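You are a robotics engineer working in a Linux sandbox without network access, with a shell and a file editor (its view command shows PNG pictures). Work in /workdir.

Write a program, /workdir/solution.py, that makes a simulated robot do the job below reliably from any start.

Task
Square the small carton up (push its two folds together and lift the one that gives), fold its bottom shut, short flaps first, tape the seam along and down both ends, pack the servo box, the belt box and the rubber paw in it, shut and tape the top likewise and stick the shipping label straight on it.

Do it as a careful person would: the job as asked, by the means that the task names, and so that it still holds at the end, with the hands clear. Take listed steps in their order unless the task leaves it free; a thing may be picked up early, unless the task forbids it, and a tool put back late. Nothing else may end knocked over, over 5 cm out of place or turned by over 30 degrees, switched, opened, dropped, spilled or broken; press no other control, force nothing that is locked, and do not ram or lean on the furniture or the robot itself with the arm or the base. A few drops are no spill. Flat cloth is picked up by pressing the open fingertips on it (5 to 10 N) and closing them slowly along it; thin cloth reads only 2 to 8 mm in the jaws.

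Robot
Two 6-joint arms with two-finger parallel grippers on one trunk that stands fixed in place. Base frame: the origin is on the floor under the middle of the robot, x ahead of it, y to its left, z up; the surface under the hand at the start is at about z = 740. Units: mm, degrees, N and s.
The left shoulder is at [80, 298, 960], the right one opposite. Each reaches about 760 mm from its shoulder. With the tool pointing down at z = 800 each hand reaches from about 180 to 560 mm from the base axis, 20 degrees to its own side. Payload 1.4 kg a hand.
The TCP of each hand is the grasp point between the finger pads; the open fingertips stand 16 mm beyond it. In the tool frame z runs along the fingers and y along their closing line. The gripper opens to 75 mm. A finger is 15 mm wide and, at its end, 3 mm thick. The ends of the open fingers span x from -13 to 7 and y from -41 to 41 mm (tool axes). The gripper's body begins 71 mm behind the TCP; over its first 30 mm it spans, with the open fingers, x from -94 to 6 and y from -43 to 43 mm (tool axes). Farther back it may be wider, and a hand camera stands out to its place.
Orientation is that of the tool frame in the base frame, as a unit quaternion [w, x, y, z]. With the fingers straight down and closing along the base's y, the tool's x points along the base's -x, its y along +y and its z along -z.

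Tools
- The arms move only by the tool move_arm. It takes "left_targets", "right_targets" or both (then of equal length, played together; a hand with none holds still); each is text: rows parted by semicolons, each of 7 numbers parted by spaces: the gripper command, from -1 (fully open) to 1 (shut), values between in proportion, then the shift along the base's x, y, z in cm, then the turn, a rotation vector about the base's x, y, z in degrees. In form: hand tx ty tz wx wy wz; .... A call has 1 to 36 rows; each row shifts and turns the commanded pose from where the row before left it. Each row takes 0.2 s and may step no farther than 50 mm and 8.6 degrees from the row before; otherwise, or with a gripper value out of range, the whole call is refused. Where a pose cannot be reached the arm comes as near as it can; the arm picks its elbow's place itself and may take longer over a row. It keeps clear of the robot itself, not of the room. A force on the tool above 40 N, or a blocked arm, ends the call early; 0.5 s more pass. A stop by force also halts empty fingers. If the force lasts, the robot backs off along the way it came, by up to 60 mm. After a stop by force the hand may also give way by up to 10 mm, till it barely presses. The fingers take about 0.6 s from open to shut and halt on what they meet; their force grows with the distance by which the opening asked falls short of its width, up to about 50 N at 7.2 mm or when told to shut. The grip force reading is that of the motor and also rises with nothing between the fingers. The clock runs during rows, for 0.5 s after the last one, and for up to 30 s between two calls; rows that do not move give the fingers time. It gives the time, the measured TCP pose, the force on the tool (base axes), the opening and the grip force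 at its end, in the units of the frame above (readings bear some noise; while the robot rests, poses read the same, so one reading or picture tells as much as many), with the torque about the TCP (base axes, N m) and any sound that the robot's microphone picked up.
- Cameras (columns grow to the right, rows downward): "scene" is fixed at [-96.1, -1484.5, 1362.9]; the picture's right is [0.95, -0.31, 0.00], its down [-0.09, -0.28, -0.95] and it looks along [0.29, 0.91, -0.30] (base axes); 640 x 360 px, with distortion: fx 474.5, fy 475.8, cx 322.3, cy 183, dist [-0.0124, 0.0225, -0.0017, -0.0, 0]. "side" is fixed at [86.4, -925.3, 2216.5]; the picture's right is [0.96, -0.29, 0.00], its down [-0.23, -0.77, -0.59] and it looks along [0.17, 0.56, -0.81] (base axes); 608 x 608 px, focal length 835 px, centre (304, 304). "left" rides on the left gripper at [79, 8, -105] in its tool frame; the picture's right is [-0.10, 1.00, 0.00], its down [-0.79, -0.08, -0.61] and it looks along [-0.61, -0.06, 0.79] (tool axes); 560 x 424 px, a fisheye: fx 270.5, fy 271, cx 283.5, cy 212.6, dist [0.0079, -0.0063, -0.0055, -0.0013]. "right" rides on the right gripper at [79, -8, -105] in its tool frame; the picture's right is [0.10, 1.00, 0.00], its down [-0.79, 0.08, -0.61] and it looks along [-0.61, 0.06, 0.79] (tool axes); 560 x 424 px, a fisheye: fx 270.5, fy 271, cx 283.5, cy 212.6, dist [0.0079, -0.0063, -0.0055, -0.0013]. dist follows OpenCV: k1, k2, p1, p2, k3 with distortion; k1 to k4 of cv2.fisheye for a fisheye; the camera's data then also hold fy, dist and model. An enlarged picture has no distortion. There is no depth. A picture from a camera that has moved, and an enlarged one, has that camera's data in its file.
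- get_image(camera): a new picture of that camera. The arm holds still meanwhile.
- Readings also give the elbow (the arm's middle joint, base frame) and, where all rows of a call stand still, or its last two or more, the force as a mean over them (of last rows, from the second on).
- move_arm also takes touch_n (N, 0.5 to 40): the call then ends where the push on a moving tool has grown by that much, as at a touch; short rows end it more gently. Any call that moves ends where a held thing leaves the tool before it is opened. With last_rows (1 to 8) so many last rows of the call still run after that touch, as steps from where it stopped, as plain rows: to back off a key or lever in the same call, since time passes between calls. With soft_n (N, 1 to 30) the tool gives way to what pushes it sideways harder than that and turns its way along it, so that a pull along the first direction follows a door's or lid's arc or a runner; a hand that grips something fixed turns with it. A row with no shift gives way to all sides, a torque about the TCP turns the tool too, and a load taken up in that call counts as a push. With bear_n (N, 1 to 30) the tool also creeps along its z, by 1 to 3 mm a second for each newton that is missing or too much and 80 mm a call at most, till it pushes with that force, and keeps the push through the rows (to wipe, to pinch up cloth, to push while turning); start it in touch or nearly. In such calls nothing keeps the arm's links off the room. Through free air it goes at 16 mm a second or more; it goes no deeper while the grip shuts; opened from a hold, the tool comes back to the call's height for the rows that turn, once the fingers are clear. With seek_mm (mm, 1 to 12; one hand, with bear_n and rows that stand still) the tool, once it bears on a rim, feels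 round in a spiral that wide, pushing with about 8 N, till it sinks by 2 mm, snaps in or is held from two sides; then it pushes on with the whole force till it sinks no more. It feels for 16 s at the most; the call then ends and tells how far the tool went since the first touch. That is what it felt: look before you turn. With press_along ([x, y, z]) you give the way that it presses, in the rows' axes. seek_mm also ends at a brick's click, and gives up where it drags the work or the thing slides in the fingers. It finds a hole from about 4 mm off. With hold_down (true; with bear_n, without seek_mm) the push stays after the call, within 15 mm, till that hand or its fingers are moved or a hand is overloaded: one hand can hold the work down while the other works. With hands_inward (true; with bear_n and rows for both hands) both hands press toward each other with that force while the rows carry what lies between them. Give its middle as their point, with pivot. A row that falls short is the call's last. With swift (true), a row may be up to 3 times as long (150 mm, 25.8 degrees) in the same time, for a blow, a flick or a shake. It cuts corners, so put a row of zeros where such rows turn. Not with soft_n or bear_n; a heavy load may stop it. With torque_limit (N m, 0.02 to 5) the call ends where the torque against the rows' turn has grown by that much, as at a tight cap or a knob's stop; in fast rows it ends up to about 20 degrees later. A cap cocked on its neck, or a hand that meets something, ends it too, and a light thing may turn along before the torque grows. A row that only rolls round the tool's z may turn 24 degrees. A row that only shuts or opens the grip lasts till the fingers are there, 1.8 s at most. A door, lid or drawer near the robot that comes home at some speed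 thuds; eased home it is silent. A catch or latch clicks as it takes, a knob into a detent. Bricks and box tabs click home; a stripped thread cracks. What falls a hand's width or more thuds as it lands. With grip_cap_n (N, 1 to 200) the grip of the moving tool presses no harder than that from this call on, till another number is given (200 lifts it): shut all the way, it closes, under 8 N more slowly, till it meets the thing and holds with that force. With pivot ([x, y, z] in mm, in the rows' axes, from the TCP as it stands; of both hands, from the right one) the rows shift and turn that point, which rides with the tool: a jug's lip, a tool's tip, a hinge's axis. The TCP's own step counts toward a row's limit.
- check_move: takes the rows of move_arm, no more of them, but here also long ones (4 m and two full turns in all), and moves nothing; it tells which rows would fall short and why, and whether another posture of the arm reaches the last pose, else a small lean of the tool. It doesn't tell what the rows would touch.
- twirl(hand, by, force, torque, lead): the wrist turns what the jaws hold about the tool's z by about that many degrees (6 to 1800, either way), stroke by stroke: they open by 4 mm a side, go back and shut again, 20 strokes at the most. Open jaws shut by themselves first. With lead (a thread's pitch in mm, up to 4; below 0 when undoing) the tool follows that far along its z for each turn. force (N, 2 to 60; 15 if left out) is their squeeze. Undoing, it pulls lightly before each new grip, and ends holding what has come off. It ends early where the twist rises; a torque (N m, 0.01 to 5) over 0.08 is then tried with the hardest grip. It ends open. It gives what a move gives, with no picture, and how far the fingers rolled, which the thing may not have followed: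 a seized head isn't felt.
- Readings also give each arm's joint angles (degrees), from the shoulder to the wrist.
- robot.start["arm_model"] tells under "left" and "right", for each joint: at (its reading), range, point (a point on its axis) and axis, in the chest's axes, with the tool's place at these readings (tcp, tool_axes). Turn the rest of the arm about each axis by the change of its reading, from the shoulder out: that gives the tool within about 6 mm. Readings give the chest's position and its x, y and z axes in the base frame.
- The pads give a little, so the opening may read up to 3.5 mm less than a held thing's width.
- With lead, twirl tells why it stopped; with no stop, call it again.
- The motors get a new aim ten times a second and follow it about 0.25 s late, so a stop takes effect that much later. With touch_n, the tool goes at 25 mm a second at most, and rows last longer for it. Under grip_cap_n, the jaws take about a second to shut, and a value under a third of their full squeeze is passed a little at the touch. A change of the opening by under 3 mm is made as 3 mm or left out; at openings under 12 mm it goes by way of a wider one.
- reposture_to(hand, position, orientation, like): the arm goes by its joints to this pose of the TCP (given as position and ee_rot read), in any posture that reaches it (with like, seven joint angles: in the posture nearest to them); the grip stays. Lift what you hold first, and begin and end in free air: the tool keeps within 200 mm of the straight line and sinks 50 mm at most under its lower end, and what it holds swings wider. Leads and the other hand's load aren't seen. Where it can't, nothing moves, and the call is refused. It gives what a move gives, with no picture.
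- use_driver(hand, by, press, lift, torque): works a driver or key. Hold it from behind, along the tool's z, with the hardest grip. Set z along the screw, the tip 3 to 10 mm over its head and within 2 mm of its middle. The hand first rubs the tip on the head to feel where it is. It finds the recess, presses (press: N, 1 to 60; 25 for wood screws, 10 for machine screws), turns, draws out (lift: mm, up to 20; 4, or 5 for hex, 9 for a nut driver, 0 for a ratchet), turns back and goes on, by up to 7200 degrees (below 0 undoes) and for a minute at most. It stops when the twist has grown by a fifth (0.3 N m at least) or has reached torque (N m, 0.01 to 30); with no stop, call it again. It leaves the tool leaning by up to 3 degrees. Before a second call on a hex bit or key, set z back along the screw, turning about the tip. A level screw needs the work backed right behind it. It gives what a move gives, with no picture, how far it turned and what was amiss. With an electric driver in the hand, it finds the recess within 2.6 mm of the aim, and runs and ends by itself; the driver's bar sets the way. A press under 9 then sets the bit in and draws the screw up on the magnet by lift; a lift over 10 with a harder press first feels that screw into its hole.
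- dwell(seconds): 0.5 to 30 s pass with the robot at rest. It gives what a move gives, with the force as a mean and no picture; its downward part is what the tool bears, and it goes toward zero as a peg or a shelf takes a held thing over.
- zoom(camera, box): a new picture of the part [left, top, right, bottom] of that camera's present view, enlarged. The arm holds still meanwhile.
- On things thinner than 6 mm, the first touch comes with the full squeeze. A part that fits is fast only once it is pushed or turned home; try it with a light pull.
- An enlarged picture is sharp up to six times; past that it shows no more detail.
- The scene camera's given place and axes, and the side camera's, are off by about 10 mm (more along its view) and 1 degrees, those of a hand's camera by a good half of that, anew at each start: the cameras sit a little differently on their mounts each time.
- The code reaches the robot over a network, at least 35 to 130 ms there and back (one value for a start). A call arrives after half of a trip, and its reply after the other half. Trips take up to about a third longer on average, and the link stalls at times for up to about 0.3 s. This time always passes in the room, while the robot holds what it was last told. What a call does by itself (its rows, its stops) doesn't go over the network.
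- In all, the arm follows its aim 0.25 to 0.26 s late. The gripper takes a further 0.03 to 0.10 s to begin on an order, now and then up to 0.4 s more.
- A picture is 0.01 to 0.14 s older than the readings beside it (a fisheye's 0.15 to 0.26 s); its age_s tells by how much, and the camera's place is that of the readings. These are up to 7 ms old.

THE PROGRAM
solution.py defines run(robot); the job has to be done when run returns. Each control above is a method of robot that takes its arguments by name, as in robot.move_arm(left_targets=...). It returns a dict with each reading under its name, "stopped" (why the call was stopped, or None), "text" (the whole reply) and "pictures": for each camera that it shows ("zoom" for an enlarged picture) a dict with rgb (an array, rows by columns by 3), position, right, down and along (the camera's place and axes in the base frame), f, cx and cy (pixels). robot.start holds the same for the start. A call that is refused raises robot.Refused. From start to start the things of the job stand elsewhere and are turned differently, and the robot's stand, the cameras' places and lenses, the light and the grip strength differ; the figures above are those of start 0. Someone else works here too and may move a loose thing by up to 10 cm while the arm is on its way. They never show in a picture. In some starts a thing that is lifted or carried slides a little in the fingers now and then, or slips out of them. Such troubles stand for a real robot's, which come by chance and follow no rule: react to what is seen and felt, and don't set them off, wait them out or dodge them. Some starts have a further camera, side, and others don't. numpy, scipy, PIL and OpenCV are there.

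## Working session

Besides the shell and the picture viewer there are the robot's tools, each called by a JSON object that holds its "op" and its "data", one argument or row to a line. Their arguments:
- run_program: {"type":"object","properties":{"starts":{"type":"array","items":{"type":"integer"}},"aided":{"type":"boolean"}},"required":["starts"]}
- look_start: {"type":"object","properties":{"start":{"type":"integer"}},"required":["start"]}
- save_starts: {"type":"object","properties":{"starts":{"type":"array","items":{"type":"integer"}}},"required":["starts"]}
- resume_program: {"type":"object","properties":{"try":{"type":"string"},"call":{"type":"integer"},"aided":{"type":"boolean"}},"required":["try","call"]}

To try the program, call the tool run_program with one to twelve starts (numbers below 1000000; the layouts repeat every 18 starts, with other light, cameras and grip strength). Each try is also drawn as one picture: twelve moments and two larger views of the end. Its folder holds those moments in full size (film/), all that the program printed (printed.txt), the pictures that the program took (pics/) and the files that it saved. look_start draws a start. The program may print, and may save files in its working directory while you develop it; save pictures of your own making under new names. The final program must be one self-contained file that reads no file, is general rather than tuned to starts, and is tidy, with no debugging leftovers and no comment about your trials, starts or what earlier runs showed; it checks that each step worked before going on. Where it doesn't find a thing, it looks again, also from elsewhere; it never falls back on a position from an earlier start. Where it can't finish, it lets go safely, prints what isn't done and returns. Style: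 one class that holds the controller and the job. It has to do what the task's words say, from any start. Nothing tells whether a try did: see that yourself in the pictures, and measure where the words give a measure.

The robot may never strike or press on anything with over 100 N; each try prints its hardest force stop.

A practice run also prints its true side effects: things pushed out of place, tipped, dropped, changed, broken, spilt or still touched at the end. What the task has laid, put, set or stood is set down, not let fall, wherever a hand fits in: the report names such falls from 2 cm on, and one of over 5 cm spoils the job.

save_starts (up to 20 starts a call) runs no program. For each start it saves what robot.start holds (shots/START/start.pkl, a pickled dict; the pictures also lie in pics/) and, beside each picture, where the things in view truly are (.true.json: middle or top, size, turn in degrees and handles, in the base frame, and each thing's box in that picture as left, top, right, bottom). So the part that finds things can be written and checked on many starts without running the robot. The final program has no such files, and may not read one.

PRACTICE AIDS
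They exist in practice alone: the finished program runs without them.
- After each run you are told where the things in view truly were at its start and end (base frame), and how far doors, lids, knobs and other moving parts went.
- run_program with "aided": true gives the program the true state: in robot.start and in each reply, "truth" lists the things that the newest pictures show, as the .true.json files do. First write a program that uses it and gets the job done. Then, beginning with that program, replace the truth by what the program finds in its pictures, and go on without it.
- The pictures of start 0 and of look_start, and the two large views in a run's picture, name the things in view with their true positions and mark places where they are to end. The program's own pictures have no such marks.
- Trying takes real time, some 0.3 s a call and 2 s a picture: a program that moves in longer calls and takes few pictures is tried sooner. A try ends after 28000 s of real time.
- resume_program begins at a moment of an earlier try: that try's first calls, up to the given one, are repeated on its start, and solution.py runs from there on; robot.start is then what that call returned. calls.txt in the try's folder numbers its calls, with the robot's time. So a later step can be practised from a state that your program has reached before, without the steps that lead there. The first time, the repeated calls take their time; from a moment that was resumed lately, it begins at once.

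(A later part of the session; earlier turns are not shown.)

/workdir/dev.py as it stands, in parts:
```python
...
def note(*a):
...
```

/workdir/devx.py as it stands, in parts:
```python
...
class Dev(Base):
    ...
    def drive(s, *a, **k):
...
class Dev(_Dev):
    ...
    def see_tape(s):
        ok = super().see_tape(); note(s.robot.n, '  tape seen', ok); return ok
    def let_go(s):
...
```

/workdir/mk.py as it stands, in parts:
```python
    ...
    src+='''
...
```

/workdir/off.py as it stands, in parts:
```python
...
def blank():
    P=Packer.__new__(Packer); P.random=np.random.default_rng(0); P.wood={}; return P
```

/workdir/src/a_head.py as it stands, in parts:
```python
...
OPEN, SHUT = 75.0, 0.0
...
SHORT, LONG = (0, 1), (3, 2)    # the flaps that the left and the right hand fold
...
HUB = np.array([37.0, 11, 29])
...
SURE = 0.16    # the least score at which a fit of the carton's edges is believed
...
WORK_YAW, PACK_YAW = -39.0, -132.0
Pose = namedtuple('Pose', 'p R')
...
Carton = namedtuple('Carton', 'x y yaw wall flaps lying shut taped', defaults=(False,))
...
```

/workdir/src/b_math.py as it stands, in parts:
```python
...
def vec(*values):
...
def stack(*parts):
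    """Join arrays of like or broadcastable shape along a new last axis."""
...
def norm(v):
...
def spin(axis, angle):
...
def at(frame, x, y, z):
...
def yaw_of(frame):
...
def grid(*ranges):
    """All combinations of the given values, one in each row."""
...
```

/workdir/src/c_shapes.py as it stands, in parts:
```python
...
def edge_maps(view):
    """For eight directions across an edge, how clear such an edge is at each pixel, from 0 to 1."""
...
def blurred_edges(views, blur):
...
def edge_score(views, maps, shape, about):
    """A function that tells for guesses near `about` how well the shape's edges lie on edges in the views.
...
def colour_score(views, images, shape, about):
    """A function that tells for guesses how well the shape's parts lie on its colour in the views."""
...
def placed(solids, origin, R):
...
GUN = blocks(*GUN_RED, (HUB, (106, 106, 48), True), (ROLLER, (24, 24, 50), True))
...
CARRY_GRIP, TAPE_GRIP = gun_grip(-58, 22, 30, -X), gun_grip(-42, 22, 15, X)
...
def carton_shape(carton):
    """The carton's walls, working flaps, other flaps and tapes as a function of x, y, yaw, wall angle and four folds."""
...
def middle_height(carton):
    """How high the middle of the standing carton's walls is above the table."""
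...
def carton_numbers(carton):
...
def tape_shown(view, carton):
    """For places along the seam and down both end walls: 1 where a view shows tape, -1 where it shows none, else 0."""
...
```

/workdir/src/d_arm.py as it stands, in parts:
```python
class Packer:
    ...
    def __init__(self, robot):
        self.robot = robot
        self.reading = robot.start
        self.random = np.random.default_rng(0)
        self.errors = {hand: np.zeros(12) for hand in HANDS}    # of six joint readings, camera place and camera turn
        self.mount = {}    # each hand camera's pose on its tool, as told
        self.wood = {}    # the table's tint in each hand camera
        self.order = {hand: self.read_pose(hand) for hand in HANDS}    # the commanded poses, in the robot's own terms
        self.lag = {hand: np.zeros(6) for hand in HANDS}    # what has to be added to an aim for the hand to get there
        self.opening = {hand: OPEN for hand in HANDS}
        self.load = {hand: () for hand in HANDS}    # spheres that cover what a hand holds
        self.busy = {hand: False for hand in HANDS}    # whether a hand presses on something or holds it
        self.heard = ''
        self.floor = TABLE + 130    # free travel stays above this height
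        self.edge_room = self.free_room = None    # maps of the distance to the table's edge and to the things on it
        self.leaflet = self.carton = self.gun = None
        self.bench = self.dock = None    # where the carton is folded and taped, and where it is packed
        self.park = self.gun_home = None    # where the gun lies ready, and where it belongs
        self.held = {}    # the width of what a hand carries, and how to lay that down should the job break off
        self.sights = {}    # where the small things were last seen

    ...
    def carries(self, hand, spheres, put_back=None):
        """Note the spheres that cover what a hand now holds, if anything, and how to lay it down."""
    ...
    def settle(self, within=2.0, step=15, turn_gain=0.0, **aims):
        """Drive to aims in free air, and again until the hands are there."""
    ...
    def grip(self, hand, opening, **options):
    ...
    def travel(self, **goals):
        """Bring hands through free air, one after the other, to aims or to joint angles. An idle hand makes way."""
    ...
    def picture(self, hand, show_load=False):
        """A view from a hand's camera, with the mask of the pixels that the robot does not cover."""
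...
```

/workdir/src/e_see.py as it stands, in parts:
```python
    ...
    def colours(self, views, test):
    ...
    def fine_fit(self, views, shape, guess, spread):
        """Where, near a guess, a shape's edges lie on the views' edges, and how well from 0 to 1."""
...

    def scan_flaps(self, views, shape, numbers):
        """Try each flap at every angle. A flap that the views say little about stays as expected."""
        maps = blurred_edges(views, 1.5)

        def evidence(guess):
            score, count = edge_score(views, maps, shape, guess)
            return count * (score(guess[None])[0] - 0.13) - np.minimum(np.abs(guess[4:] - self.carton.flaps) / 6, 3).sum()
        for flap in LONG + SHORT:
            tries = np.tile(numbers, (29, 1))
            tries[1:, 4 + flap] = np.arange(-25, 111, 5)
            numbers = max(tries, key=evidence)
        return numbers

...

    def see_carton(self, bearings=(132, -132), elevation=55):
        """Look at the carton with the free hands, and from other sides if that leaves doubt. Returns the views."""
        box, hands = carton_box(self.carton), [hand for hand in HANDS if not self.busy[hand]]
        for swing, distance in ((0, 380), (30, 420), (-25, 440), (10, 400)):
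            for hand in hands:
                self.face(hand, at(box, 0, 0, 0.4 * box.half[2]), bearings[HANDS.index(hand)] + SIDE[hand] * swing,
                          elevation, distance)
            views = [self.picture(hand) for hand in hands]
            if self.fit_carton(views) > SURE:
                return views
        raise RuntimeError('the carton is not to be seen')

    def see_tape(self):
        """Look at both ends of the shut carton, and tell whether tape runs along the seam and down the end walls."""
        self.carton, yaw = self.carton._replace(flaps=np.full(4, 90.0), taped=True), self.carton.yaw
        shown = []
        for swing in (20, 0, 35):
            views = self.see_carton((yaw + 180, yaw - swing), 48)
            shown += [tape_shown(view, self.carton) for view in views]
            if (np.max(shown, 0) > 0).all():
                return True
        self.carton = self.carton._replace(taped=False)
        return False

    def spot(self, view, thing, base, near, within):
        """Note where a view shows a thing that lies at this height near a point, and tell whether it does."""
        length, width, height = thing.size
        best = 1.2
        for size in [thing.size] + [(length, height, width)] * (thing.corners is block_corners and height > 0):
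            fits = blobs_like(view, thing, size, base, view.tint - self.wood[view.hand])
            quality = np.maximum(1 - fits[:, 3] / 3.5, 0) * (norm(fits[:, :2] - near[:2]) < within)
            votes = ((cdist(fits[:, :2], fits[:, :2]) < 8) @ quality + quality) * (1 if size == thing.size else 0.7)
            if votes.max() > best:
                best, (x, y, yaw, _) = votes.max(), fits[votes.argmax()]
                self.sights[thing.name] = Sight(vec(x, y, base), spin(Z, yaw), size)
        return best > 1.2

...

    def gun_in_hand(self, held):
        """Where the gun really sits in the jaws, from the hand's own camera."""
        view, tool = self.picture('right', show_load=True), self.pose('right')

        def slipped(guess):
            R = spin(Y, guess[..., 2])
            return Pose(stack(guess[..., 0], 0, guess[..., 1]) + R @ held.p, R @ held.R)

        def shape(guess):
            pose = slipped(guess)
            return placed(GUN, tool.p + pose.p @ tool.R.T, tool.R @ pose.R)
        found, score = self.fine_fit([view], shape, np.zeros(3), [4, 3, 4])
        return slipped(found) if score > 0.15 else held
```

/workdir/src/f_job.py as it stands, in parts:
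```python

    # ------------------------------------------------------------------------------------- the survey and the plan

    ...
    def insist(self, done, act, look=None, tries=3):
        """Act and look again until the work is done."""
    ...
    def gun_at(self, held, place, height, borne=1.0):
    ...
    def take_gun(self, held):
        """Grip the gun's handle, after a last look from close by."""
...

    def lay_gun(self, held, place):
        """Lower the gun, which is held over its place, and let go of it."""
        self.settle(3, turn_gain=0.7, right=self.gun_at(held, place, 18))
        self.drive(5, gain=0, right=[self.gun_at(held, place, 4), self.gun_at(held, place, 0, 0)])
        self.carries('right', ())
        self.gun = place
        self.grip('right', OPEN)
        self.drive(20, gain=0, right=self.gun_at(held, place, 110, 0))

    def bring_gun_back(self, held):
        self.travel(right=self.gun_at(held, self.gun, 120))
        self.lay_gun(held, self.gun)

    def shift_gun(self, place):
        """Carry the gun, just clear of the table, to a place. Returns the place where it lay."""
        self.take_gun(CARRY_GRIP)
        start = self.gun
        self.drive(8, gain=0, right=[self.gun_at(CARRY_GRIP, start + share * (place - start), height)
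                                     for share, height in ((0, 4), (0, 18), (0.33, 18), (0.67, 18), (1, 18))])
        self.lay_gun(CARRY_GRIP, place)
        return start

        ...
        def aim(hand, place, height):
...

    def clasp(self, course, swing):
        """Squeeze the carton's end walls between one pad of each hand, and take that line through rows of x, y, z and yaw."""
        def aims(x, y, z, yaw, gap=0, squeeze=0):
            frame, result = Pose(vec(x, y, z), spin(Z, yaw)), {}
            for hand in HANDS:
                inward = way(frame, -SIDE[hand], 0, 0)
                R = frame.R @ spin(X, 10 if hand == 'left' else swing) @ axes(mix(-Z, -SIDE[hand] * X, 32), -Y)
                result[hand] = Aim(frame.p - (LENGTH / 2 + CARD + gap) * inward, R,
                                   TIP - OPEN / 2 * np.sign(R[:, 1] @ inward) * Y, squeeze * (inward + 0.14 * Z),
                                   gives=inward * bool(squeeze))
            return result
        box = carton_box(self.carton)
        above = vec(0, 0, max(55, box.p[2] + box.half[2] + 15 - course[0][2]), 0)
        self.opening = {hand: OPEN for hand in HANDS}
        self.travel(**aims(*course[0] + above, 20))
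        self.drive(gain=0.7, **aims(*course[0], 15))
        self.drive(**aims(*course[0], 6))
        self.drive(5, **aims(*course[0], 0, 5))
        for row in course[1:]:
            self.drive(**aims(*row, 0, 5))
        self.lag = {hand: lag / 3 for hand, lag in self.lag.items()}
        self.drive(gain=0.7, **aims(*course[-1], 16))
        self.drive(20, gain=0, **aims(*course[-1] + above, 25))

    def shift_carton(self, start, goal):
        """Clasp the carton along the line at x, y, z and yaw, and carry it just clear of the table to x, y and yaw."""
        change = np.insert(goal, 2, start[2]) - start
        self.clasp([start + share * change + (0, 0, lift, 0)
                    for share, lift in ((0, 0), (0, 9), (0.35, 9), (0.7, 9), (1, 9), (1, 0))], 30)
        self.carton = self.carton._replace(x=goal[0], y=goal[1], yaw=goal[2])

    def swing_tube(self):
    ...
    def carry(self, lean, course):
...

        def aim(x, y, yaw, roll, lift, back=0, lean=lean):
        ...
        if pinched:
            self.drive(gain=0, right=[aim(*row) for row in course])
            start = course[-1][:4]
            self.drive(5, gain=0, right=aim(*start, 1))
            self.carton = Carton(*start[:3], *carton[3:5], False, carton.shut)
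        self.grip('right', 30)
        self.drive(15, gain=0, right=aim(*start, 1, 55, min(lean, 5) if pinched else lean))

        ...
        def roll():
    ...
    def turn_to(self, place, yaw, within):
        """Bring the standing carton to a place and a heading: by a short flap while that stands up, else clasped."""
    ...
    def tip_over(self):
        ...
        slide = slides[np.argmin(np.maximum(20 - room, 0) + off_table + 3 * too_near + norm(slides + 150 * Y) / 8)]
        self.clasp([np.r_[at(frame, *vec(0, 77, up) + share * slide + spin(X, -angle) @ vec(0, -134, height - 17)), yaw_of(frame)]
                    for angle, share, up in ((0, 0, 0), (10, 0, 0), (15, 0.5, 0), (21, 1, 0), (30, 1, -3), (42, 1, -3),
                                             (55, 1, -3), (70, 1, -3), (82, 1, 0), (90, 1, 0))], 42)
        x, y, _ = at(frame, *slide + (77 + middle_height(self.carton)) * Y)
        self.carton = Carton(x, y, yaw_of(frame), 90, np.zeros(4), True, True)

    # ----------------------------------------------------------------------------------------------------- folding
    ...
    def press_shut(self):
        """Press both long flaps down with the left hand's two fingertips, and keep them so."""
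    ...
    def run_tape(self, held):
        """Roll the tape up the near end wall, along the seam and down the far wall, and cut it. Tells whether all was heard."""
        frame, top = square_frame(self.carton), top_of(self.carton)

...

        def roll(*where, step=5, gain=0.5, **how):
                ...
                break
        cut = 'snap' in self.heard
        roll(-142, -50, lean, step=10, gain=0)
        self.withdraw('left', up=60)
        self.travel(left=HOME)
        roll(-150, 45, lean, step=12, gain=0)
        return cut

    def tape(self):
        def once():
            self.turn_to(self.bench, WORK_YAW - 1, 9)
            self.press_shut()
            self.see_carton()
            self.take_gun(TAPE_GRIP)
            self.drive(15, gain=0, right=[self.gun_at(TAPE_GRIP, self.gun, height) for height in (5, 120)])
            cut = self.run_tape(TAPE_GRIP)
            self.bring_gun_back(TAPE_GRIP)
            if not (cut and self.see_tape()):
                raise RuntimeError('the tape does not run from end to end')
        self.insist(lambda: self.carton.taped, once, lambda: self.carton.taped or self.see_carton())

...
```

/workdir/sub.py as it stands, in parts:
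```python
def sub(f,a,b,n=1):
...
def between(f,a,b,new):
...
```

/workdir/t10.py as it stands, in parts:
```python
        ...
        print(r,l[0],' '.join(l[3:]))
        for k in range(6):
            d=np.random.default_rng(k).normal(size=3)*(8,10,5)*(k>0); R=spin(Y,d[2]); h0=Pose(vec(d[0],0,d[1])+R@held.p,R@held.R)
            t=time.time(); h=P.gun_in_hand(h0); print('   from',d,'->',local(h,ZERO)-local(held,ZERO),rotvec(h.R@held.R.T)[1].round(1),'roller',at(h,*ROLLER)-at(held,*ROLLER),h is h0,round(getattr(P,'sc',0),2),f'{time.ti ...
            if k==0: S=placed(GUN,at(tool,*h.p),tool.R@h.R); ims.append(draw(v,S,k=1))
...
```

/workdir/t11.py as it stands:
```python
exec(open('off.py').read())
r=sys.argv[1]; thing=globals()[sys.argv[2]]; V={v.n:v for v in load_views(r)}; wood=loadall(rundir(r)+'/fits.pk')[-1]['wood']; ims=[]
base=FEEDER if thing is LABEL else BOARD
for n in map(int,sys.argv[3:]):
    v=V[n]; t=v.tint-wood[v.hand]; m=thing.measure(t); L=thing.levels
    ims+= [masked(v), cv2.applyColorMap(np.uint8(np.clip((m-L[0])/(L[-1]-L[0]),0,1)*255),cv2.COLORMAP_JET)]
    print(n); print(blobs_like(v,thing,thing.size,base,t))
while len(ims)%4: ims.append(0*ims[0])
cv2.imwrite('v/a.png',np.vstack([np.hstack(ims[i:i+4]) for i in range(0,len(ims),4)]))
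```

```bash
cd /workdir; python3 - <<'EOF'
from sub import *
between('src/e_see.py','    def scan_flaps(','    def see_carton(','''    def scan_flaps(self, views, shape, numbers, expected):
        """Try each flap at every angle. A flap that the views say little about stays as expected."""
        maps = blurred_edges(views, 1.5)

        def evidence(guess):
            score, count = edge_score(views, maps, shape, guess)
            return count * (score(guess[None])[0] - 0.13) - np.minimum(np.abs(guess[4:] - expected) / 6, 3).sum()
        for flap in LONG + SHORT:
            tries = np.tile(numbers, (29, 1))
            tries[1:, 4 + flap] = np.arange(-25, 111, 5)
            numbers = max(tries, key=evidence)
        return numbers

    def fit_parts(self, views, carton):
        """The carton as it fits best near a guess, and its score, which is low if any one view disagrees."""
        shape, guess, opened = carton_shape(carton), carton_numbers(carton), carton.wall > 5
        spread = [12, 12, 5, 1.5 if carton.shut or carton.taped else 5 * opened] + [5 * (opened and not carton.taped)] * 4
        for _ in range(3):
            found, score = self.fine_fit(views, shape, guess, spread)
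            guess = found if carton.lying or carton.taped else self.scan_flaps(views, shape, found, carton.flaps)
            if np.abs(guess - found).max() < 8:
                break
        each = [edge_score([view], blurred_edges([view], 1), shape, found) for view in views]
        return (Carton(*found[:4], found[4:], *carton[5:]),
                min([score] + [1.5 * own(found[None])[0] for own, count in each if count > 60]))

    def search_carton(self, views, brown, carton):
        """The carton at the best place far around a guess."""
        shape, guess = carton_shape(carton), carton_numbers(carton)
        edges, colour = edge_score(views, blurred_edges(views, 5), shape, guess)[0], colour_score(views, brown, shape, guess)
        tries = guess + self.random.normal(size=(16, 500, 8)) * np.r_[60, 60, 24, np.zeros(5)]
        scores = np.concatenate([edges(batch) * np.maximum(colour(batch), 0) ** 2 for batch in tries])
        seeds = []
        for seed in np.concatenate(tries)[np.argsort(-scores)[:200]]:
            if all(norm((seed - other)[:3] / (26, 26, 13)) > 1 for other in seeds):
                seeds.append(seed)
        best = max((self.fine_fit(views, shape, seed, [12, 12, 5] + [0] * 5) for seed in seeds[:7]), key=lambda fit: fit[1])[0]
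        return Carton(*best[:3], *carton[3:])

    def fit_carton(self, views, search=True):
        """Fit the carton to views: as expected, else far around that, else as it was last seen. Returns the score."""
        brown = self.colours(views, looks_brown)
        for view, image in zip(views, brown):
            view.edges = [edges * cv2.dilate(np.float32(image > 0), np.ones((7, 7))) for edges in edge_maps(view)]
        found, score = self.fit_parts(views, self.carton)
        for guess in (self.carton, self.last_seen or self.carton):
            if search and score < 0.23:
                other, other_score = self.fit_parts(views, self.search_carton(views, brown, guess))
                found, score = (other, other_score) if other_score > 1.15 * score else (found, score)
        if score > SURE:
            self.carton = self.last_seen = found
        return score

''')
between('src/e_see.py','    def see_tape(','    def spot(','''    def see_tape(self):
        """Look at both ends of the shut carton, and note whether tape runs along the seam and down the end walls."""
        yaw, shown = self.carton.yaw, []
        for swing in (20, 0, 35):
            self.carton = self.carton._replace(flaps=np.full(4, 90.0), taped=True)
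            views = self.see_carton((yaw + 180, yaw - swing), 48)
            shown += [tape_shown(view, self.carton) for view in views]
            self.carton = self.carton._replace(taped=bool((np.max(shown, 0) > 0).all()))
            if self.carton.taped:
                return
        self.see_carton()

''')
between('src/e_see.py','    def gun_in_hand(',None,'''    def gun_in_hand(self, held):
        """Where the gun really sits in the jaws, from the hand's own camera."""
        view, tool, hub = self.picture('right', show_load=True), self.pose('right'), at(held, *HUB + 26 * Z)

        def slipped(guess):
            R = spin(Y, guess[..., 2])
            return Pose(hub + stack(guess[..., 0], 0, guess[..., 1]) + R @ (held.p - hub), R @ held.R)

        def shape(guess):
            pose = slipped(guess)
            return placed(GUN, tool.p + pose.p @ tool.R.T, tool.R @ pose.R)
        found, score = max((self.fine_fit([view], shape, seed, [7, 7, 1.5]) for seed in grid((-10, 5), (0, 15, 30), 0)),
                           key=lambda fit: fit[1])
        if score < 0.3 or norm(found[:2]) > 20:
            raise RuntimeError('the tape gun has slid in the jaws')
        return slipped(found)
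''')
sub('src/d_arm.py','''        self.leaflet = self.carton = self.gun = None
''','''        self.leaflet = self.gun = None
        self.carton = self.last_seen = None    # the carton as it should now be, and as it was last seen
''')
between('src/f_job.py','    def lay_gun(','    def shift_gun(','''    def lay_gun(self, held, place):
        """Lower the gun, which is held over its place, till the table bears it, and let go of it."""
        self.drive(7, gain=0, right=[self.gun_at(held, place, 4), self.gun_at(held, place, 0, 0)])
        self.carries('right', ())
        self.gun = place
        self.grip('right', OPEN)
        self.drive(20, gain=0, right=self.gun_at(held, place, 110, 0))

    def bring_gun_back(self, held):
        self.travel(right=self.gun_at(held, self.gun, 120))
        self.settle(3, turn_gain=0.7, right=self.gun_at(held, self.gun, 70))
        self.lay_gun(held, self.gun)

''')
between('src/f_job.py','    def tape(self):','    # ------','''    def tape(self):
        def once():
            self.turn_to(self.bench, WORK_YAW - 1, 9)
            self.press_shut()
            self.see_carton()
            self.take_gun(TAPE_GRIP)
            self.drive(15, gain=0, right=[self.gun_at(TAPE_GRIP, self.gun, height) for height in (5, 120)])
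            self.run_tape(TAPE_GRIP)
            self.bring_gun_back(TAPE_GRIP)
        self.insist(lambda: self.carton.taped, once, self.see_tape, tries=5)

''')
sub('src/f_job.py','''        cut = 'snap' in self.heard
''','')
sub('src/f_job.py','''        roll(-150, 45, lean, step=12, gain=0)
        return cut
''','''        roll(-150, 45, lean, step=12, gain=0)
''')
sub('src/f_job.py',''', and cut it. Tells whether all was heard."""''',''', and cut it."""''')
# the carton's expected state is set before the move that may fail half way
sub('src/f_job.py','''            self.drive(gain=0, right=[aim(*row) for row in course])
            start = course[-1][:4]
            self.drive(5, gain=0, right=aim(*start, 1))
            self.carton = Carton(*start[:3], *carton[3:5], False, carton.shut)
''','''            start = course[-1][:4]
            self.carton = Carton(*start[:3], *carton[3:5], False, carton.shut)
            self.drive(gain=0, right=[aim(*row) for row in course])
            self.drive(5, gain=0, right=aim(*start, 1))
''')
sub('src/f_job.py','''    def clasp(self, course, swing):
        """Squeeze the carton's end walls between one pad of each hand, and take that line through rows of x, y, z and yaw."""
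''','''    def clasp(self, course, swing, outcome):
        """Squeeze the carton's end walls between one pad of each hand, and take that line through rows of x, y, z and yaw."""
''')
sub('src/f_job.py','''        for row in course[1:]:
            self.drive(**aims(*row, 0, 5))
''','''        self.carton = outcome
        for row in course[1:]:
            self.drive(**aims(*row, 0, 5))
''')
sub('src/f_job.py','''(1, 9), (1, 0))], 30)
        self.carton = self.carton._replace(x=goal[0], y=goal[1], yaw=goal[2])
''','''(1, 9), (1, 0))],
                   30, Carton(*goal, *self.carton[3:]))
''')
sub('src/f_job.py','''(90, 1, 0))], 42)
        x, y, _ = at(frame, *slide + (77 + middle_height(self.carton)) * Y)
        self.carton = Carton(x, y, yaw_of(frame), 90, np.zeros(4), True, True)
''','''(90, 1, 0))],
                   42, Carton(x, y, yaw_of(frame), 180 - self.carton.wall, np.zeros(4), True, True))
''')
sub('src/f_job.py','''        self.clasp([np.r_[at(frame, *vec(0, 77, up)''','''        x, y, _ = at(frame, *slide + (77 + middle_height(self.carton)) * Y)
        self.clasp([np.r_[at(frame, *vec(0, 77, up)''')
sub('devx.py',"ok = super().see_tape(); note(s.robot.n, '  tape seen', ok); return ok","super().see_tape(); note(s.robot.n, '  tape seen', s.carton.taped)")
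sub('off.py',"P.wood={}; return P","P.wood={}; P.last_seen=None; return P")
EOF
sed -i 's/for k in range(6)/for k in range(1)/; s/t=time.time(); h=P.gun_in_hand(h0);/t=time.time()\n            try: h=P.gun_in_hand(h0)\n            except RuntimeError as e: print(e); continue\n            pass;/' t10.py; python3 t10.py 067_start0 067_start5; cat dry.py dryx.py | head -80
```

```text
067_start0 305 [-15.5 0. 23.8] [ 0. -7.3 0. ] False
the tape gun has slid in the jaws
067_start0 381 [ 0.5 0. -6.6] [ 0. -2.2 0. ] False
   from [ 0. -0.  0.] -> [ 0.6  0.  -8.1] -2.2 roller [ 0.1 -0.  -0.9] False 0 0.6s
067_start0 759 [ 0.2 0. -3.1] [ 0. -3.1 0. ] False
   from [ 0. -0.  0.] -> [-0.4  0.  -5.2] -3.0 roller [-0.4  0.   4.6] False 0 0.6s
067_start5 310 [-0.2 0. 6.3] [-0. 0.1 0. ] False
   from [ 0. -0.  0.] -> [-1.5  0.   6.6] 0.4 roller [0.1 0.  5.4] False 0 0.6s
067_start5 671 [-0.5 0. 8.4] [ 0. -1.8 0. ] False
   from [ 0. -0.  0.] -> [-2.8  0.   8.3] -1.0 roller [-0.4 -0.  11.9] False 0 0.6s
"""dry.py [bench x y] : the whole job on a mock robot with perfect tracking; prints the least gaps per step"""
exec(open('/workdir/off.py').read())
class Mock:
    class Refused(Exception): pass
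    def __init__(s): s.start=pickle.load(open('/workdir/shots/0/start.pkl','rb')); s.n=0; s.rows=0
    def move_arm(s,**k):
        s.n+=1; s.rows+=2.5+len(next(v for a,v in k.items() if a.endswith('targets')).split(';')); return {'stopped':None,'text':'','heard':'rip snap'}
    def dwell(s,seconds): s.rows+=seconds*5; return {}
class Dry(Packer):
    def __init__(s,base=None):
        s.virtual=None; super().__init__(Mock()); s.virtual=dict(s.order); s.stats={}; s.expect=OPEN; s.expect_hand=None; s.trace=[]
    def read_pose(s,h): return super().read_pose(h) if s.virtual is None else s.virtual[h]
    def width(s,h): return s.opening[h] or (s.expect if len(s.load[h]) or s.expect_hand==h else 0)
    def grip(s,h,o,**k):
        s.opening[h]=o; f=sys._getframe(1).f_code.co_name
        s.expect={'take_gun':22,'carry':2.6,'take_item':41,'take_label':0.4}.get(f,o); s.expect_hand=h; return s.expect
    def check(s):
        S={h:s.spheres(h,inverse(h,s.virtual[h])[0]) for h in HANDS}
        L=s.load; s.load={h:() for h in HANDS}; S0={h:s.spheres(h,inverse(h,s.virtual[h])[0]) for h in HANDS}; s.load=L; S,S1=S0,S
        g={'arms':(cdist(S['left'][0],S['right'][0])-S['left'][1][:,None]-S['right'][1]).min()}
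        S=S1
        for h in HANDS:
            g[h[0]+'beam']=box_gap(TRUNK_BEAM,*S[h]); g[h[0]+'leaf']=box_gap(s.leaflet,*S[h]); g[h[0]+'lim']=inverse(h,s.order[h])[1]
        for k,v in g.items(): s.stats[k]=min(s.stats.get(k,999),v)
    def play(s,paths,*a,**k):
        super().play(paths,*a,**k)
        if sys._getframe(1).f_code.co_name=='travel': s.virtual.update({h:p[-1] for h,p in paths.items()})
    def drive(s,step=12,swing=5,gain=0.5,turn_gain=0.0,**aims):
        aims={h:a if isinstance(a,list) else [a] for h,a in aims.items()}
        for row in zip(*aims.values()):
            s.play({h:[s.command(h,a)] for h,a in zip(aims,row)},step,swing); s.robot.n-=1; s.robot.rows-=2.5
            mine={}
            for h,a in zip(aims,row):
                c=s.order[h]; ideal=s.as_read(h,loaded(h,Pose(a.p-a.R@a.tip,a.R),a.p,a.force,a.moment)) if inverse(h,Pose(a.p-a.R@a.tip,a.R))[1]>-3 else s.as_read(h,Pose(a.p-a.R@a.tip,a.R))
                lean=rotvec(c.R@ideal.R.T); R=turned(lean)@a.R; mine[h[0]+'lean']=-norm(lean)
                s.virtual[h]=s.as_read(h,Pose(a.p-R@a.tip,R)); s.busy[h]=a.force.any() or len(s.load[h])>0
            old=s.stats; s.stats=mine; s.check(); s.trace.append((sys._getframe(1).f_code.co_name,{h:(a.p.round(),inverse(h,s.order[h])[0].round()) for h,a in zip(aims,row)},s.stats)); s.stats={k:min(old.get(k,999),mine.get(k,999)) for k in {*old,*mine}}
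        s.robot.n+=1; s.robot.rows+=2.5
        return {h:ZERO for h in aims}
    def picture(s,h,**k): s.stats['pics']=s.stats.get('pics',0)+1; return None
    def fit_carton(s,*a,**k): return 1
    def fit_gun(s,*a,**k): return True
    def gun_in_hand(s,h): return h
    def insist(s,done,act,look=None,tries=3):
        for _ in range(tries):
            if done(): return
            act(); (look or s.see_carton)()
        assert done()
exec(open('/workdir/dryx.py').read())
def setup(bench,near=None,leaf=None,gun=(450,-450,0)):
    P=Dry(); near=near or bench[0]-170; leaf=leaf or near+385; cells=stack(MAP_X[:,None],MAP_Y,TABLE)
    P.edge_room=np.minimum(cells[...,0]-near,cells[...,1]+650).astype(np.float32); P.free_room=np.minimum(leaf-cells[...,0],bench[1]+190-cells[...,1]).astype(np.float32)
    R=axes(mix(-X,Z,36),Y); P.leaflet=Box(vec(leaf,bench[1],TABLE)+R@vec(0,np.sign(R[2,1])*130,-50),R,vec(280,230,50)); P.bench=vec(*bench); P.dock=P.bench+(-45,22); P.gun=vec(*gun); P.floor=TABLE+90
    P.carton=FLAT._replace(x=near+200,y=bench[1]-60,yaw=-110); P.opening={h:SHUT for h in HANDS}; P.travel(left=HOME,right=HOME); prepare(P); return P
def flag(st): return ' '.join(f'{k} {v:.0f}' for k,v in st.items() if v<{'arms':42,'beam':12,'leaf':20,'lean':-1.5,'lim':-1,'start':8}.get(k if k=='arms' else k[1:],-99))
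def go(P,verbose=True,show=()):
    bad=[]
    for i,(name,step) in enumerate(P.steps()):
        if i==0: continue
        P.stats={}; P.trace=[]; n,r=P.robot.n,P.robot.rows
        try: step()
        except RuntimeError as e:
            tb=[f.name for f in traceback.extract_tb(e.__traceback__)][-4:]; bad.append(f'{i} FAIL {e} {tb}'); break
        w=flag(P.stats)
        if w: bad.append(f'{i}:{w}')
        if verbose: print(i,name,P.robot.n-n,'calls',round((P.robot.rows-r)/5),'s',P.stats.get('pics',0),'pics',w)
        if i in show:
            for k,(f,a,st) in enumerate(P.trace):
                if flag(st): print('  ',i,k,f,*[f"{h[0]} {p.astype(int)} q{q.astype(int)}" for h,(p,q) in a.items() if h[0] in [w[0] for w in flag(st).split()] or 'arms' in flag(st)],flag(st))
        if show and i>=max(show): break
    print(P.bench,' | '.join(bad))
if __name__=='__main__':
    if len(sys.argv)>1 and sys.argv[1]=='all':
        for b in eval(sys.argv[2]):
            if len(b)>2: WORK_YAW=b[2]; print(b[2],end=' ')
            go(setup(b[:2]),False)
    else: go(setup(tuple(map(float,sys.argv[1:3])) or (415,-70)),len(sys.argv)<4,list(map(int,sys.argv[3:])))
def prepare(P):
    b=P.bench
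    P.world={'servo box':(400,b[1]+290,30),'belt box':(320,b[1]+250,25),'rubber paw':(330,b[1]+340,0),'label':(560,b[1]+300,-5)}
```

```bash
cd /workdir; cat dryx.py | tail -12; python3 dry.py 415 -70 2>&1 | tail -22; python3 mk.py
```

```text
    if thing.name not in s.sights: x,y,a=s.world[thing.name]; s.sights[thing.name]=Sight(vec(x,y,base),spin(Z,a),thing.size)
    return True
Dry.spot=_spot
def _tape(s):
    s.carton=s.carton._replace(taped=True); s.see_carton((s.carton.yaw+180,s.carton.yaw-20),48); return True
Dry.see_tape=_tape
_tr=Dry.travel
def _travel(s,**g):
    for h in g:
        if s.carton and hasattr(s,'stats'): s.stats[h[0]+'start']=min(s.stats.get(h[0]+'start',99),s.room(h,s.joints(h))[-1]+25)
    return _tr(s,**g)
Dry.travel=_travel
1 lay the tape gun ready 7 calls 19 s 2 pics 
2 lay the flat carton out 7 calls 26 s 2 pics 
3 square the carton up 18 calls 46 s 3 pics arms 35
4 stand it on its top 22 calls 51 s 4 pics rlean -2
5 turn the carton to shut its bottom 8 calls 21 s 2 pics rlean -2
6 fold the short flaps of the bottom 62 calls 131 s 6 pics rlean -14
7 fold the long flaps of the bottom 33 calls 66 s 4 pics 
8 tape the bottom 56 calls 118 s 4 pics 
9 tip the carton over 33 calls 68 s 4 pics rlean -4
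10 stand it on its bottom 8 calls 23 s 2 pics 
11 turn it for packing 8 calls 17 s 2 pics 
12 pack the servo box, the belt box and the rubber paw 52 calls 129 s 15 pics llean -6
13 turn the carton to shut its top 8 calls 18 s 2 pics 
14 fold the short flaps of the top 61 calls 127 s 6 pics rlean -2
15 fold the long flaps of the top 32 calls 62 s 4 pics 
16 tape the top 56 calls 119 s 4 pics 
17 put the tape gun back 8 calls 26 s 2 pics 
18 stick the label on 32 calls 79 s 5 pics arms 42
[415. -70.] 3:arms 35 | 4:rlean -2 | 5:rlean -2 | 6:rlean -14 | 9:rlean -4 | 12:llean -6 | 14:rlean -2 | 18:arms 42
```

{"op": "run_program", "data": {
  "starts": [19,20,21,22,24,25,26,27,28,29,30,31],
  "aided": true
}}

```text
start 19: the program ran to its end; ended at 1479 s after 708 calls; force stops 0; side effects: none; picture: runs/068_start19/film.png
truly, at the start (base frame, mm): small carton middle [496.0, -90.0, 742.0], turned -97.0 degrees; servo box middle [398.0, 124.0, 764.0], turned 80.0 degrees; small carton inside top [454.0, -85.0, 818.0], turned -97.0 degrees; belt box middle [330.0, 193.0, 761.0], turned 75.0 degrees; rubber paw middle [419.0, 226.0, 764.0], turned -103.0 degrees; shipping label middle [556.0, 227.0, 815.0], turned -91.0 degrees; order board middle [373.0, 183.0, 744.0], turned 77.0 degrees; small carton left bottom flap middle [418.0, -45.0, 748.0], turned to 0.0 degrees (shut 90.0, open 0.0); small carton front bottom flap middle [410.0, -80.0, 742.0], turned to 0.0 degrees (shut 90.0, open 0.0); small carton back bottom flap middle [391.0, -228.0, 751.0], turned to 0.0 degrees (shut 90.0, open 0.0); label feeder middle [582.0, 227.0, 777.0], turned -91.0 degrees; small carton left wall middle [500.0, -56.0, 748.0], turned to 2.0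 degrees (shut 90.0, open 0.0); small carton right bottom flap middle [391.0, -264.0, 744.0], turned to -0.0 degrees (shut 90.0, open 0.0); small carton back wall middle [477.0, -239.0, 751.0], turned to 178.0 degrees (shut 90.0, open 0.0); small carton right wall middle [472.0, -274.0, 744.0], turned to 2.0 degrees (shut 90.0, open 0.0); small carton left top flap middle [582.0, -66.0, 748.0], turned to 0.0 degrees (shut 90.0, open 0.0)
truly, at the end (base frame, mm): small carton middle [414.0, -132.0, 864.0], turned -42.0 degrees; servo box middle [398.0, 124.0, 764.0], turned 80.0 degrees; small carton inside top [466.0, -75.0, 906.0], turned -42.0 degrees; belt box middle [330.0, 193.0, 761.0], turned 75.0 degrees; rubber paw middle [419.0, 226.0, 764.0], turned -103.0 degrees; shipping label middle [556.0, 227.0, 815.0], turned -91.0 degrees; small carton left bottom flap middle [412.0, -29.0, 902.0], turned to 98.9 degrees (shut 90.0, open 0.0); small carton front bottom flap middle [440.0, -104.0, 912.0], turned to 90.5 degrees (shut 90.0, open 0.0); small carton back bottom flap middle [496.0, -50.0, 912.0], turned to 90.5 degrees (shut 90.0, open 0.0); small carton left wall middle [385.0, -2.0, 864.0], turned to 87.5 degrees (shut 90.0, open 0.0); small carton right bottom flap middle [524.0, -125.0, 903.0], turned to 98.3 degrees (shut 90.0, open 0.0); small carton back wall middle [521.0, -22.0, 864.0], turned to 92.5 degrees (shut 90.0, open 0.0); small carton right wall middle [551.0, -151.0, 864.0], turned to 87.5 degrees (shut 90.0, open 0.0); small carton front top flap middle [415.0, -132.0, 778.0], turned to 0.2 degrees (shut 90.0, open 0.0); small carton left top flap middle [385.0, -2.0, 782.0], turned to 0.0 degrees (shut 90.0, open 0.0); small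 carton back top flap middle [521.0, -22.0, 778.0], turned to 1.7 degrees (shut 90.0, open 0.0)
truly, parts that move: small carton left bottom flap turns from 90 (shut) to 0 (open) degrees: 0 at the start, 0 to 169.6 on the way, 98.9 at the end; small carton front bottom flap turns from 90 (shut) to 0 (open) degrees: 0 at the start, -19.2 to 90.6 on the way, 90.5 at the end; small carton back bottom flap turns from 90 (shut) to 0 (open) degrees: 0 at the start, -14.3 to 90.5 on the way, 90.5 at the end; small carton left wall turns from 90 (shut) to 0 (open) degrees: 2 at the start, 2 to 135 on the way, 87.5 at the end; small carton right bottom flap turns from 90 (shut) to 0 (open) degrees: -0 at the start, -3 to 170.4 on the way, 98.3 at the end; small carton back wall turns from 90 (shut) to 0 (open) degrees: 178 at the start, 45 to 178 on the way, 92.5 at the end; small carton right wall turns from 90 (shut) to 0 (open) degrees: 2 at the start, 2 to 135 on the way, 87.5 at the end; small carton left top flap turns from 90 (shut) to 0 (open) degrees: 0 at the start, 0 to 0 on the way, 0 at the end
Could not tape the bottom: 5 tries did not do it. Not done: tape the bottom; tip the carton over; stand it on its bottom; turn it for packing; pack the servo box, the belt box and the rubber paw; turn the carton to shut its top; fold the short flaps of the top; fold the long flaps of the top; tape the top; put the tape gun back; stick the label on.

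start 20: the program ran to its end; ended at 324 s after 126 calls; force stops 0; side effects: none; picture: runs/068_start20/film.png
truly, at the start (base frame, mm): servo box middle [440.0, 171.0, 764.0], turned 150.0 degrees; small carton inside top [510.0, -51.0, 818.0], turned -179.0 degrees; belt box middle [352.0, 130.0, 761.0], turned 145.0 degrees; rubber paw middle [352.0, 225.0, 764.0], turned -33.0 degrees; shipping label middle [552.0, 205.0, 815.0], turned -90.0 degrees; small carton back wall middle [361.0, -97.0, 751.0], turned to 178.0 degrees (shut 90.0, open 0.0); small carton right wall middle [326.0, -98.0, 744.0], turned to 2.0 degrees (shut 90.0, open 0.0); order board middle [376.0, 167.0, 744.0], turned 147.0 degrees; small carton back top flap middle [363.0, -183.0, 751.0], turned to 0.0 degrees (shut 90.0, open 0.0); small carton right top flap middle [328.0, -180.0, 744.0], turned to -0.0 degrees (shut 90.0, open 0.0); small carton right bottom flap middle [324.0, -15.0, 744.0], turned to -0.0 degrees (shut 90.0, open 0.0); small carton back bottom flap middle [359.0, -11.0, 751.0], turned to 0.0 degrees (shut 90.0, open 0.0); small carton front top flap middle [513.0, -179.0, 742.0], turned to 0.0 degrees (shut 90.0, open 0.0); small carton front bottom flap middle [509.0, -7.0, 742.0], turned to 0.0 degrees (shut 90.0, open 0.0); small carton left wall middle [546.0, -92.0, 748.0], turned to 2.0 degrees (shut 90.0, open 0.0); small carton left top flap middle [548.0, -175.0, 748.0], turned to 0.0 degrees (shut 90.0, open 0.0)
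truly, at the end (base frame, mm): servo box middle [440.0, 171.0, 764.0], turned 150.0 degrees; small carton inside top [394.0, -103.0, 818.0], turned -86.0 degrees; belt box middle [352.0, 130.0, 761.0], turned 145.0 degrees; rubber paw middle [352.0, 225.0, 764.0], turned -33.0 degrees; shipping label middle [552.0, 205.0, 815.0], turned -90.0 degrees; small carton left bottom flap middle [351.0, -71.0, 748.0], turned to 0.2 degrees (shut 90.0, open 0.0); small carton back bottom flap middle [361.0, -255.0, 751.0], turned to 0.4 degrees (shut 90.0, open 0.0); small carton left wall middle [434.0, -64.0, 748.0], turned to 2.0 degrees (shut 90.0, open 0.0); small carton front bottom flap middle [350.0, -106.0, 742.0], turned to 0.1 degrees (shut 90.0, open 0.0); small carton right bottom flap middle [368.0, -290.0, 744.0], turned to 0.0 degrees (shut 90.0, open 0.0); small carton back wall middle [448.0, -249.0, 751.0], turned to 178.0 degrees (shut 90.0, open 0.0); small carton right wall middle [450.0, -284.0, 744.0], turned to 2.0 degrees (shut 90.0, open 0.0); small carton left top flap middle [516.0, -58.0, 748.0], turned to 0.0 degrees (shut 90.0, open 0.0); small carton front top flap middle [522.0, -93.0, 742.0], turned to 0.1 degrees (shut 90.0, open 0.0); small carton back top flap middle [534.0, -242.0, 751.0], turned to 0.4 degrees (shut 90.0, open 0.0); small carton right top flap middle [532.0, -278.0, 744.0], turned to -0.0 degrees (shut 90.0, open 0.0)
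truly, parts that move: small carton back wall turns from 90 (shut) to 0 (open) degrees: 178 at the start, 178 to 178 on the way, 178 at the end; small carton right wall turns from 90 (shut) to 0 (open) degrees: 2 at the start, 2 to 2 on the way, 2 at the end; small carton back top flap turns from 90 (shut) to 0 (open) degrees: 0 at the start, 0 to 0.5 on the way, 0.4 at the end; small carton right top flap turns from 90 (shut) to 0 (open) degrees: -0 at the start, -0.1 to -0 on the way, -0 at the end; small carton right bottom flap turns from 90 (shut) to 0 (open) degrees: -0 at the start, -0.1 to -0 on the way, 0 at the end; small carton back bottom flap turns from 90 (shut) to 0 (open) degrees: 0 at the start, 0 to 0.5 on the way, 0.4 at the end; small carton front top flap turns from 90 (shut) to 0 (open) degrees: 0 at the start, 0 to 0.1 on the way, 0.1 at the end; small carton front bottom flap turns from 90 (shut) to 0 (open) degrees: 0 at the start, 0 to 0.1 on the way, 0.1 at the end
Could not lay the flat carton out: 6 tries did not do it. Not done: lay the flat carton out; square the carton up; stand it on its top; turn the carton to shut its bottom; fold the short flaps of the bottom; fold the long flaps of the bottom; tape the bottom; tip the carton over; stand it on its bottom; turn it for packing; pack the servo box, the belt box and the rubber paw; turn the carton to shut its top; fold the short flaps of the top; fold the long flaps of the top; tape the top; put the tape gun back; stick the label on.

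start 21: the program ran to its end; ended at 1010 s after 487 calls; force stops 0; side effects: none; picture: runs/068_start21/film.png
truly, at the start (base frame, mm): small carton middle [519.0, -22.0, 742.0], turned -100.0 degrees; servo box middle [502.0, 239.0, 764.0], turned 174.0 degrees; small carton inside top [477.0, -15.0, 818.0], turned -100.0 degrees; belt box middle [438.0, 167.0, 761.0], turned 169.0 degrees; rubber paw middle [399.0, 254.0, 764.0], turned -9.0 degrees; shipping label middle [602.0, 256.0, 815.0], turned -90.0 degrees; small carton back bottom flap middle [407.0, -155.0, 751.0], turned to 0.0 degrees (shut 90.0, open 0.0); small carton front bottom flap middle [434.0, -7.0, 742.0], turned to 0.0 degrees (shut 90.0, open 0.0); small carton right bottom flap middle [405.0, -190.0, 744.0], turned to -0.0 degrees (shut 90.0, open 0.0); small carton left bottom flap middle [444.0, 27.0, 748.0], turned to 0.0 degrees (shut 90.0, open 0.0); order board middle [445.0, 210.0, 744.0], turned 171.0 degrees; small carton back wall middle [492.0, -170.0, 751.0], turned to 178.0 degrees (shut 90.0, open 0.0); small carton right wall middle [486.0, -205.0, 744.0], turned to 2.0 degrees (shut 90.0, open 0.0); small carton left wall middle [525.0, 12.0, 748.0], turned to 2.0 degrees (shut 90.0, open 0.0); small carton back top flap middle [577.0, -185.0, 751.0], turned to 0.0 degrees (shut 90.0, open 0.0); small carton front top flap middle [604.0, -37.0, 742.0], turned to 0.0 degrees (shut 90.0, open 0.0)
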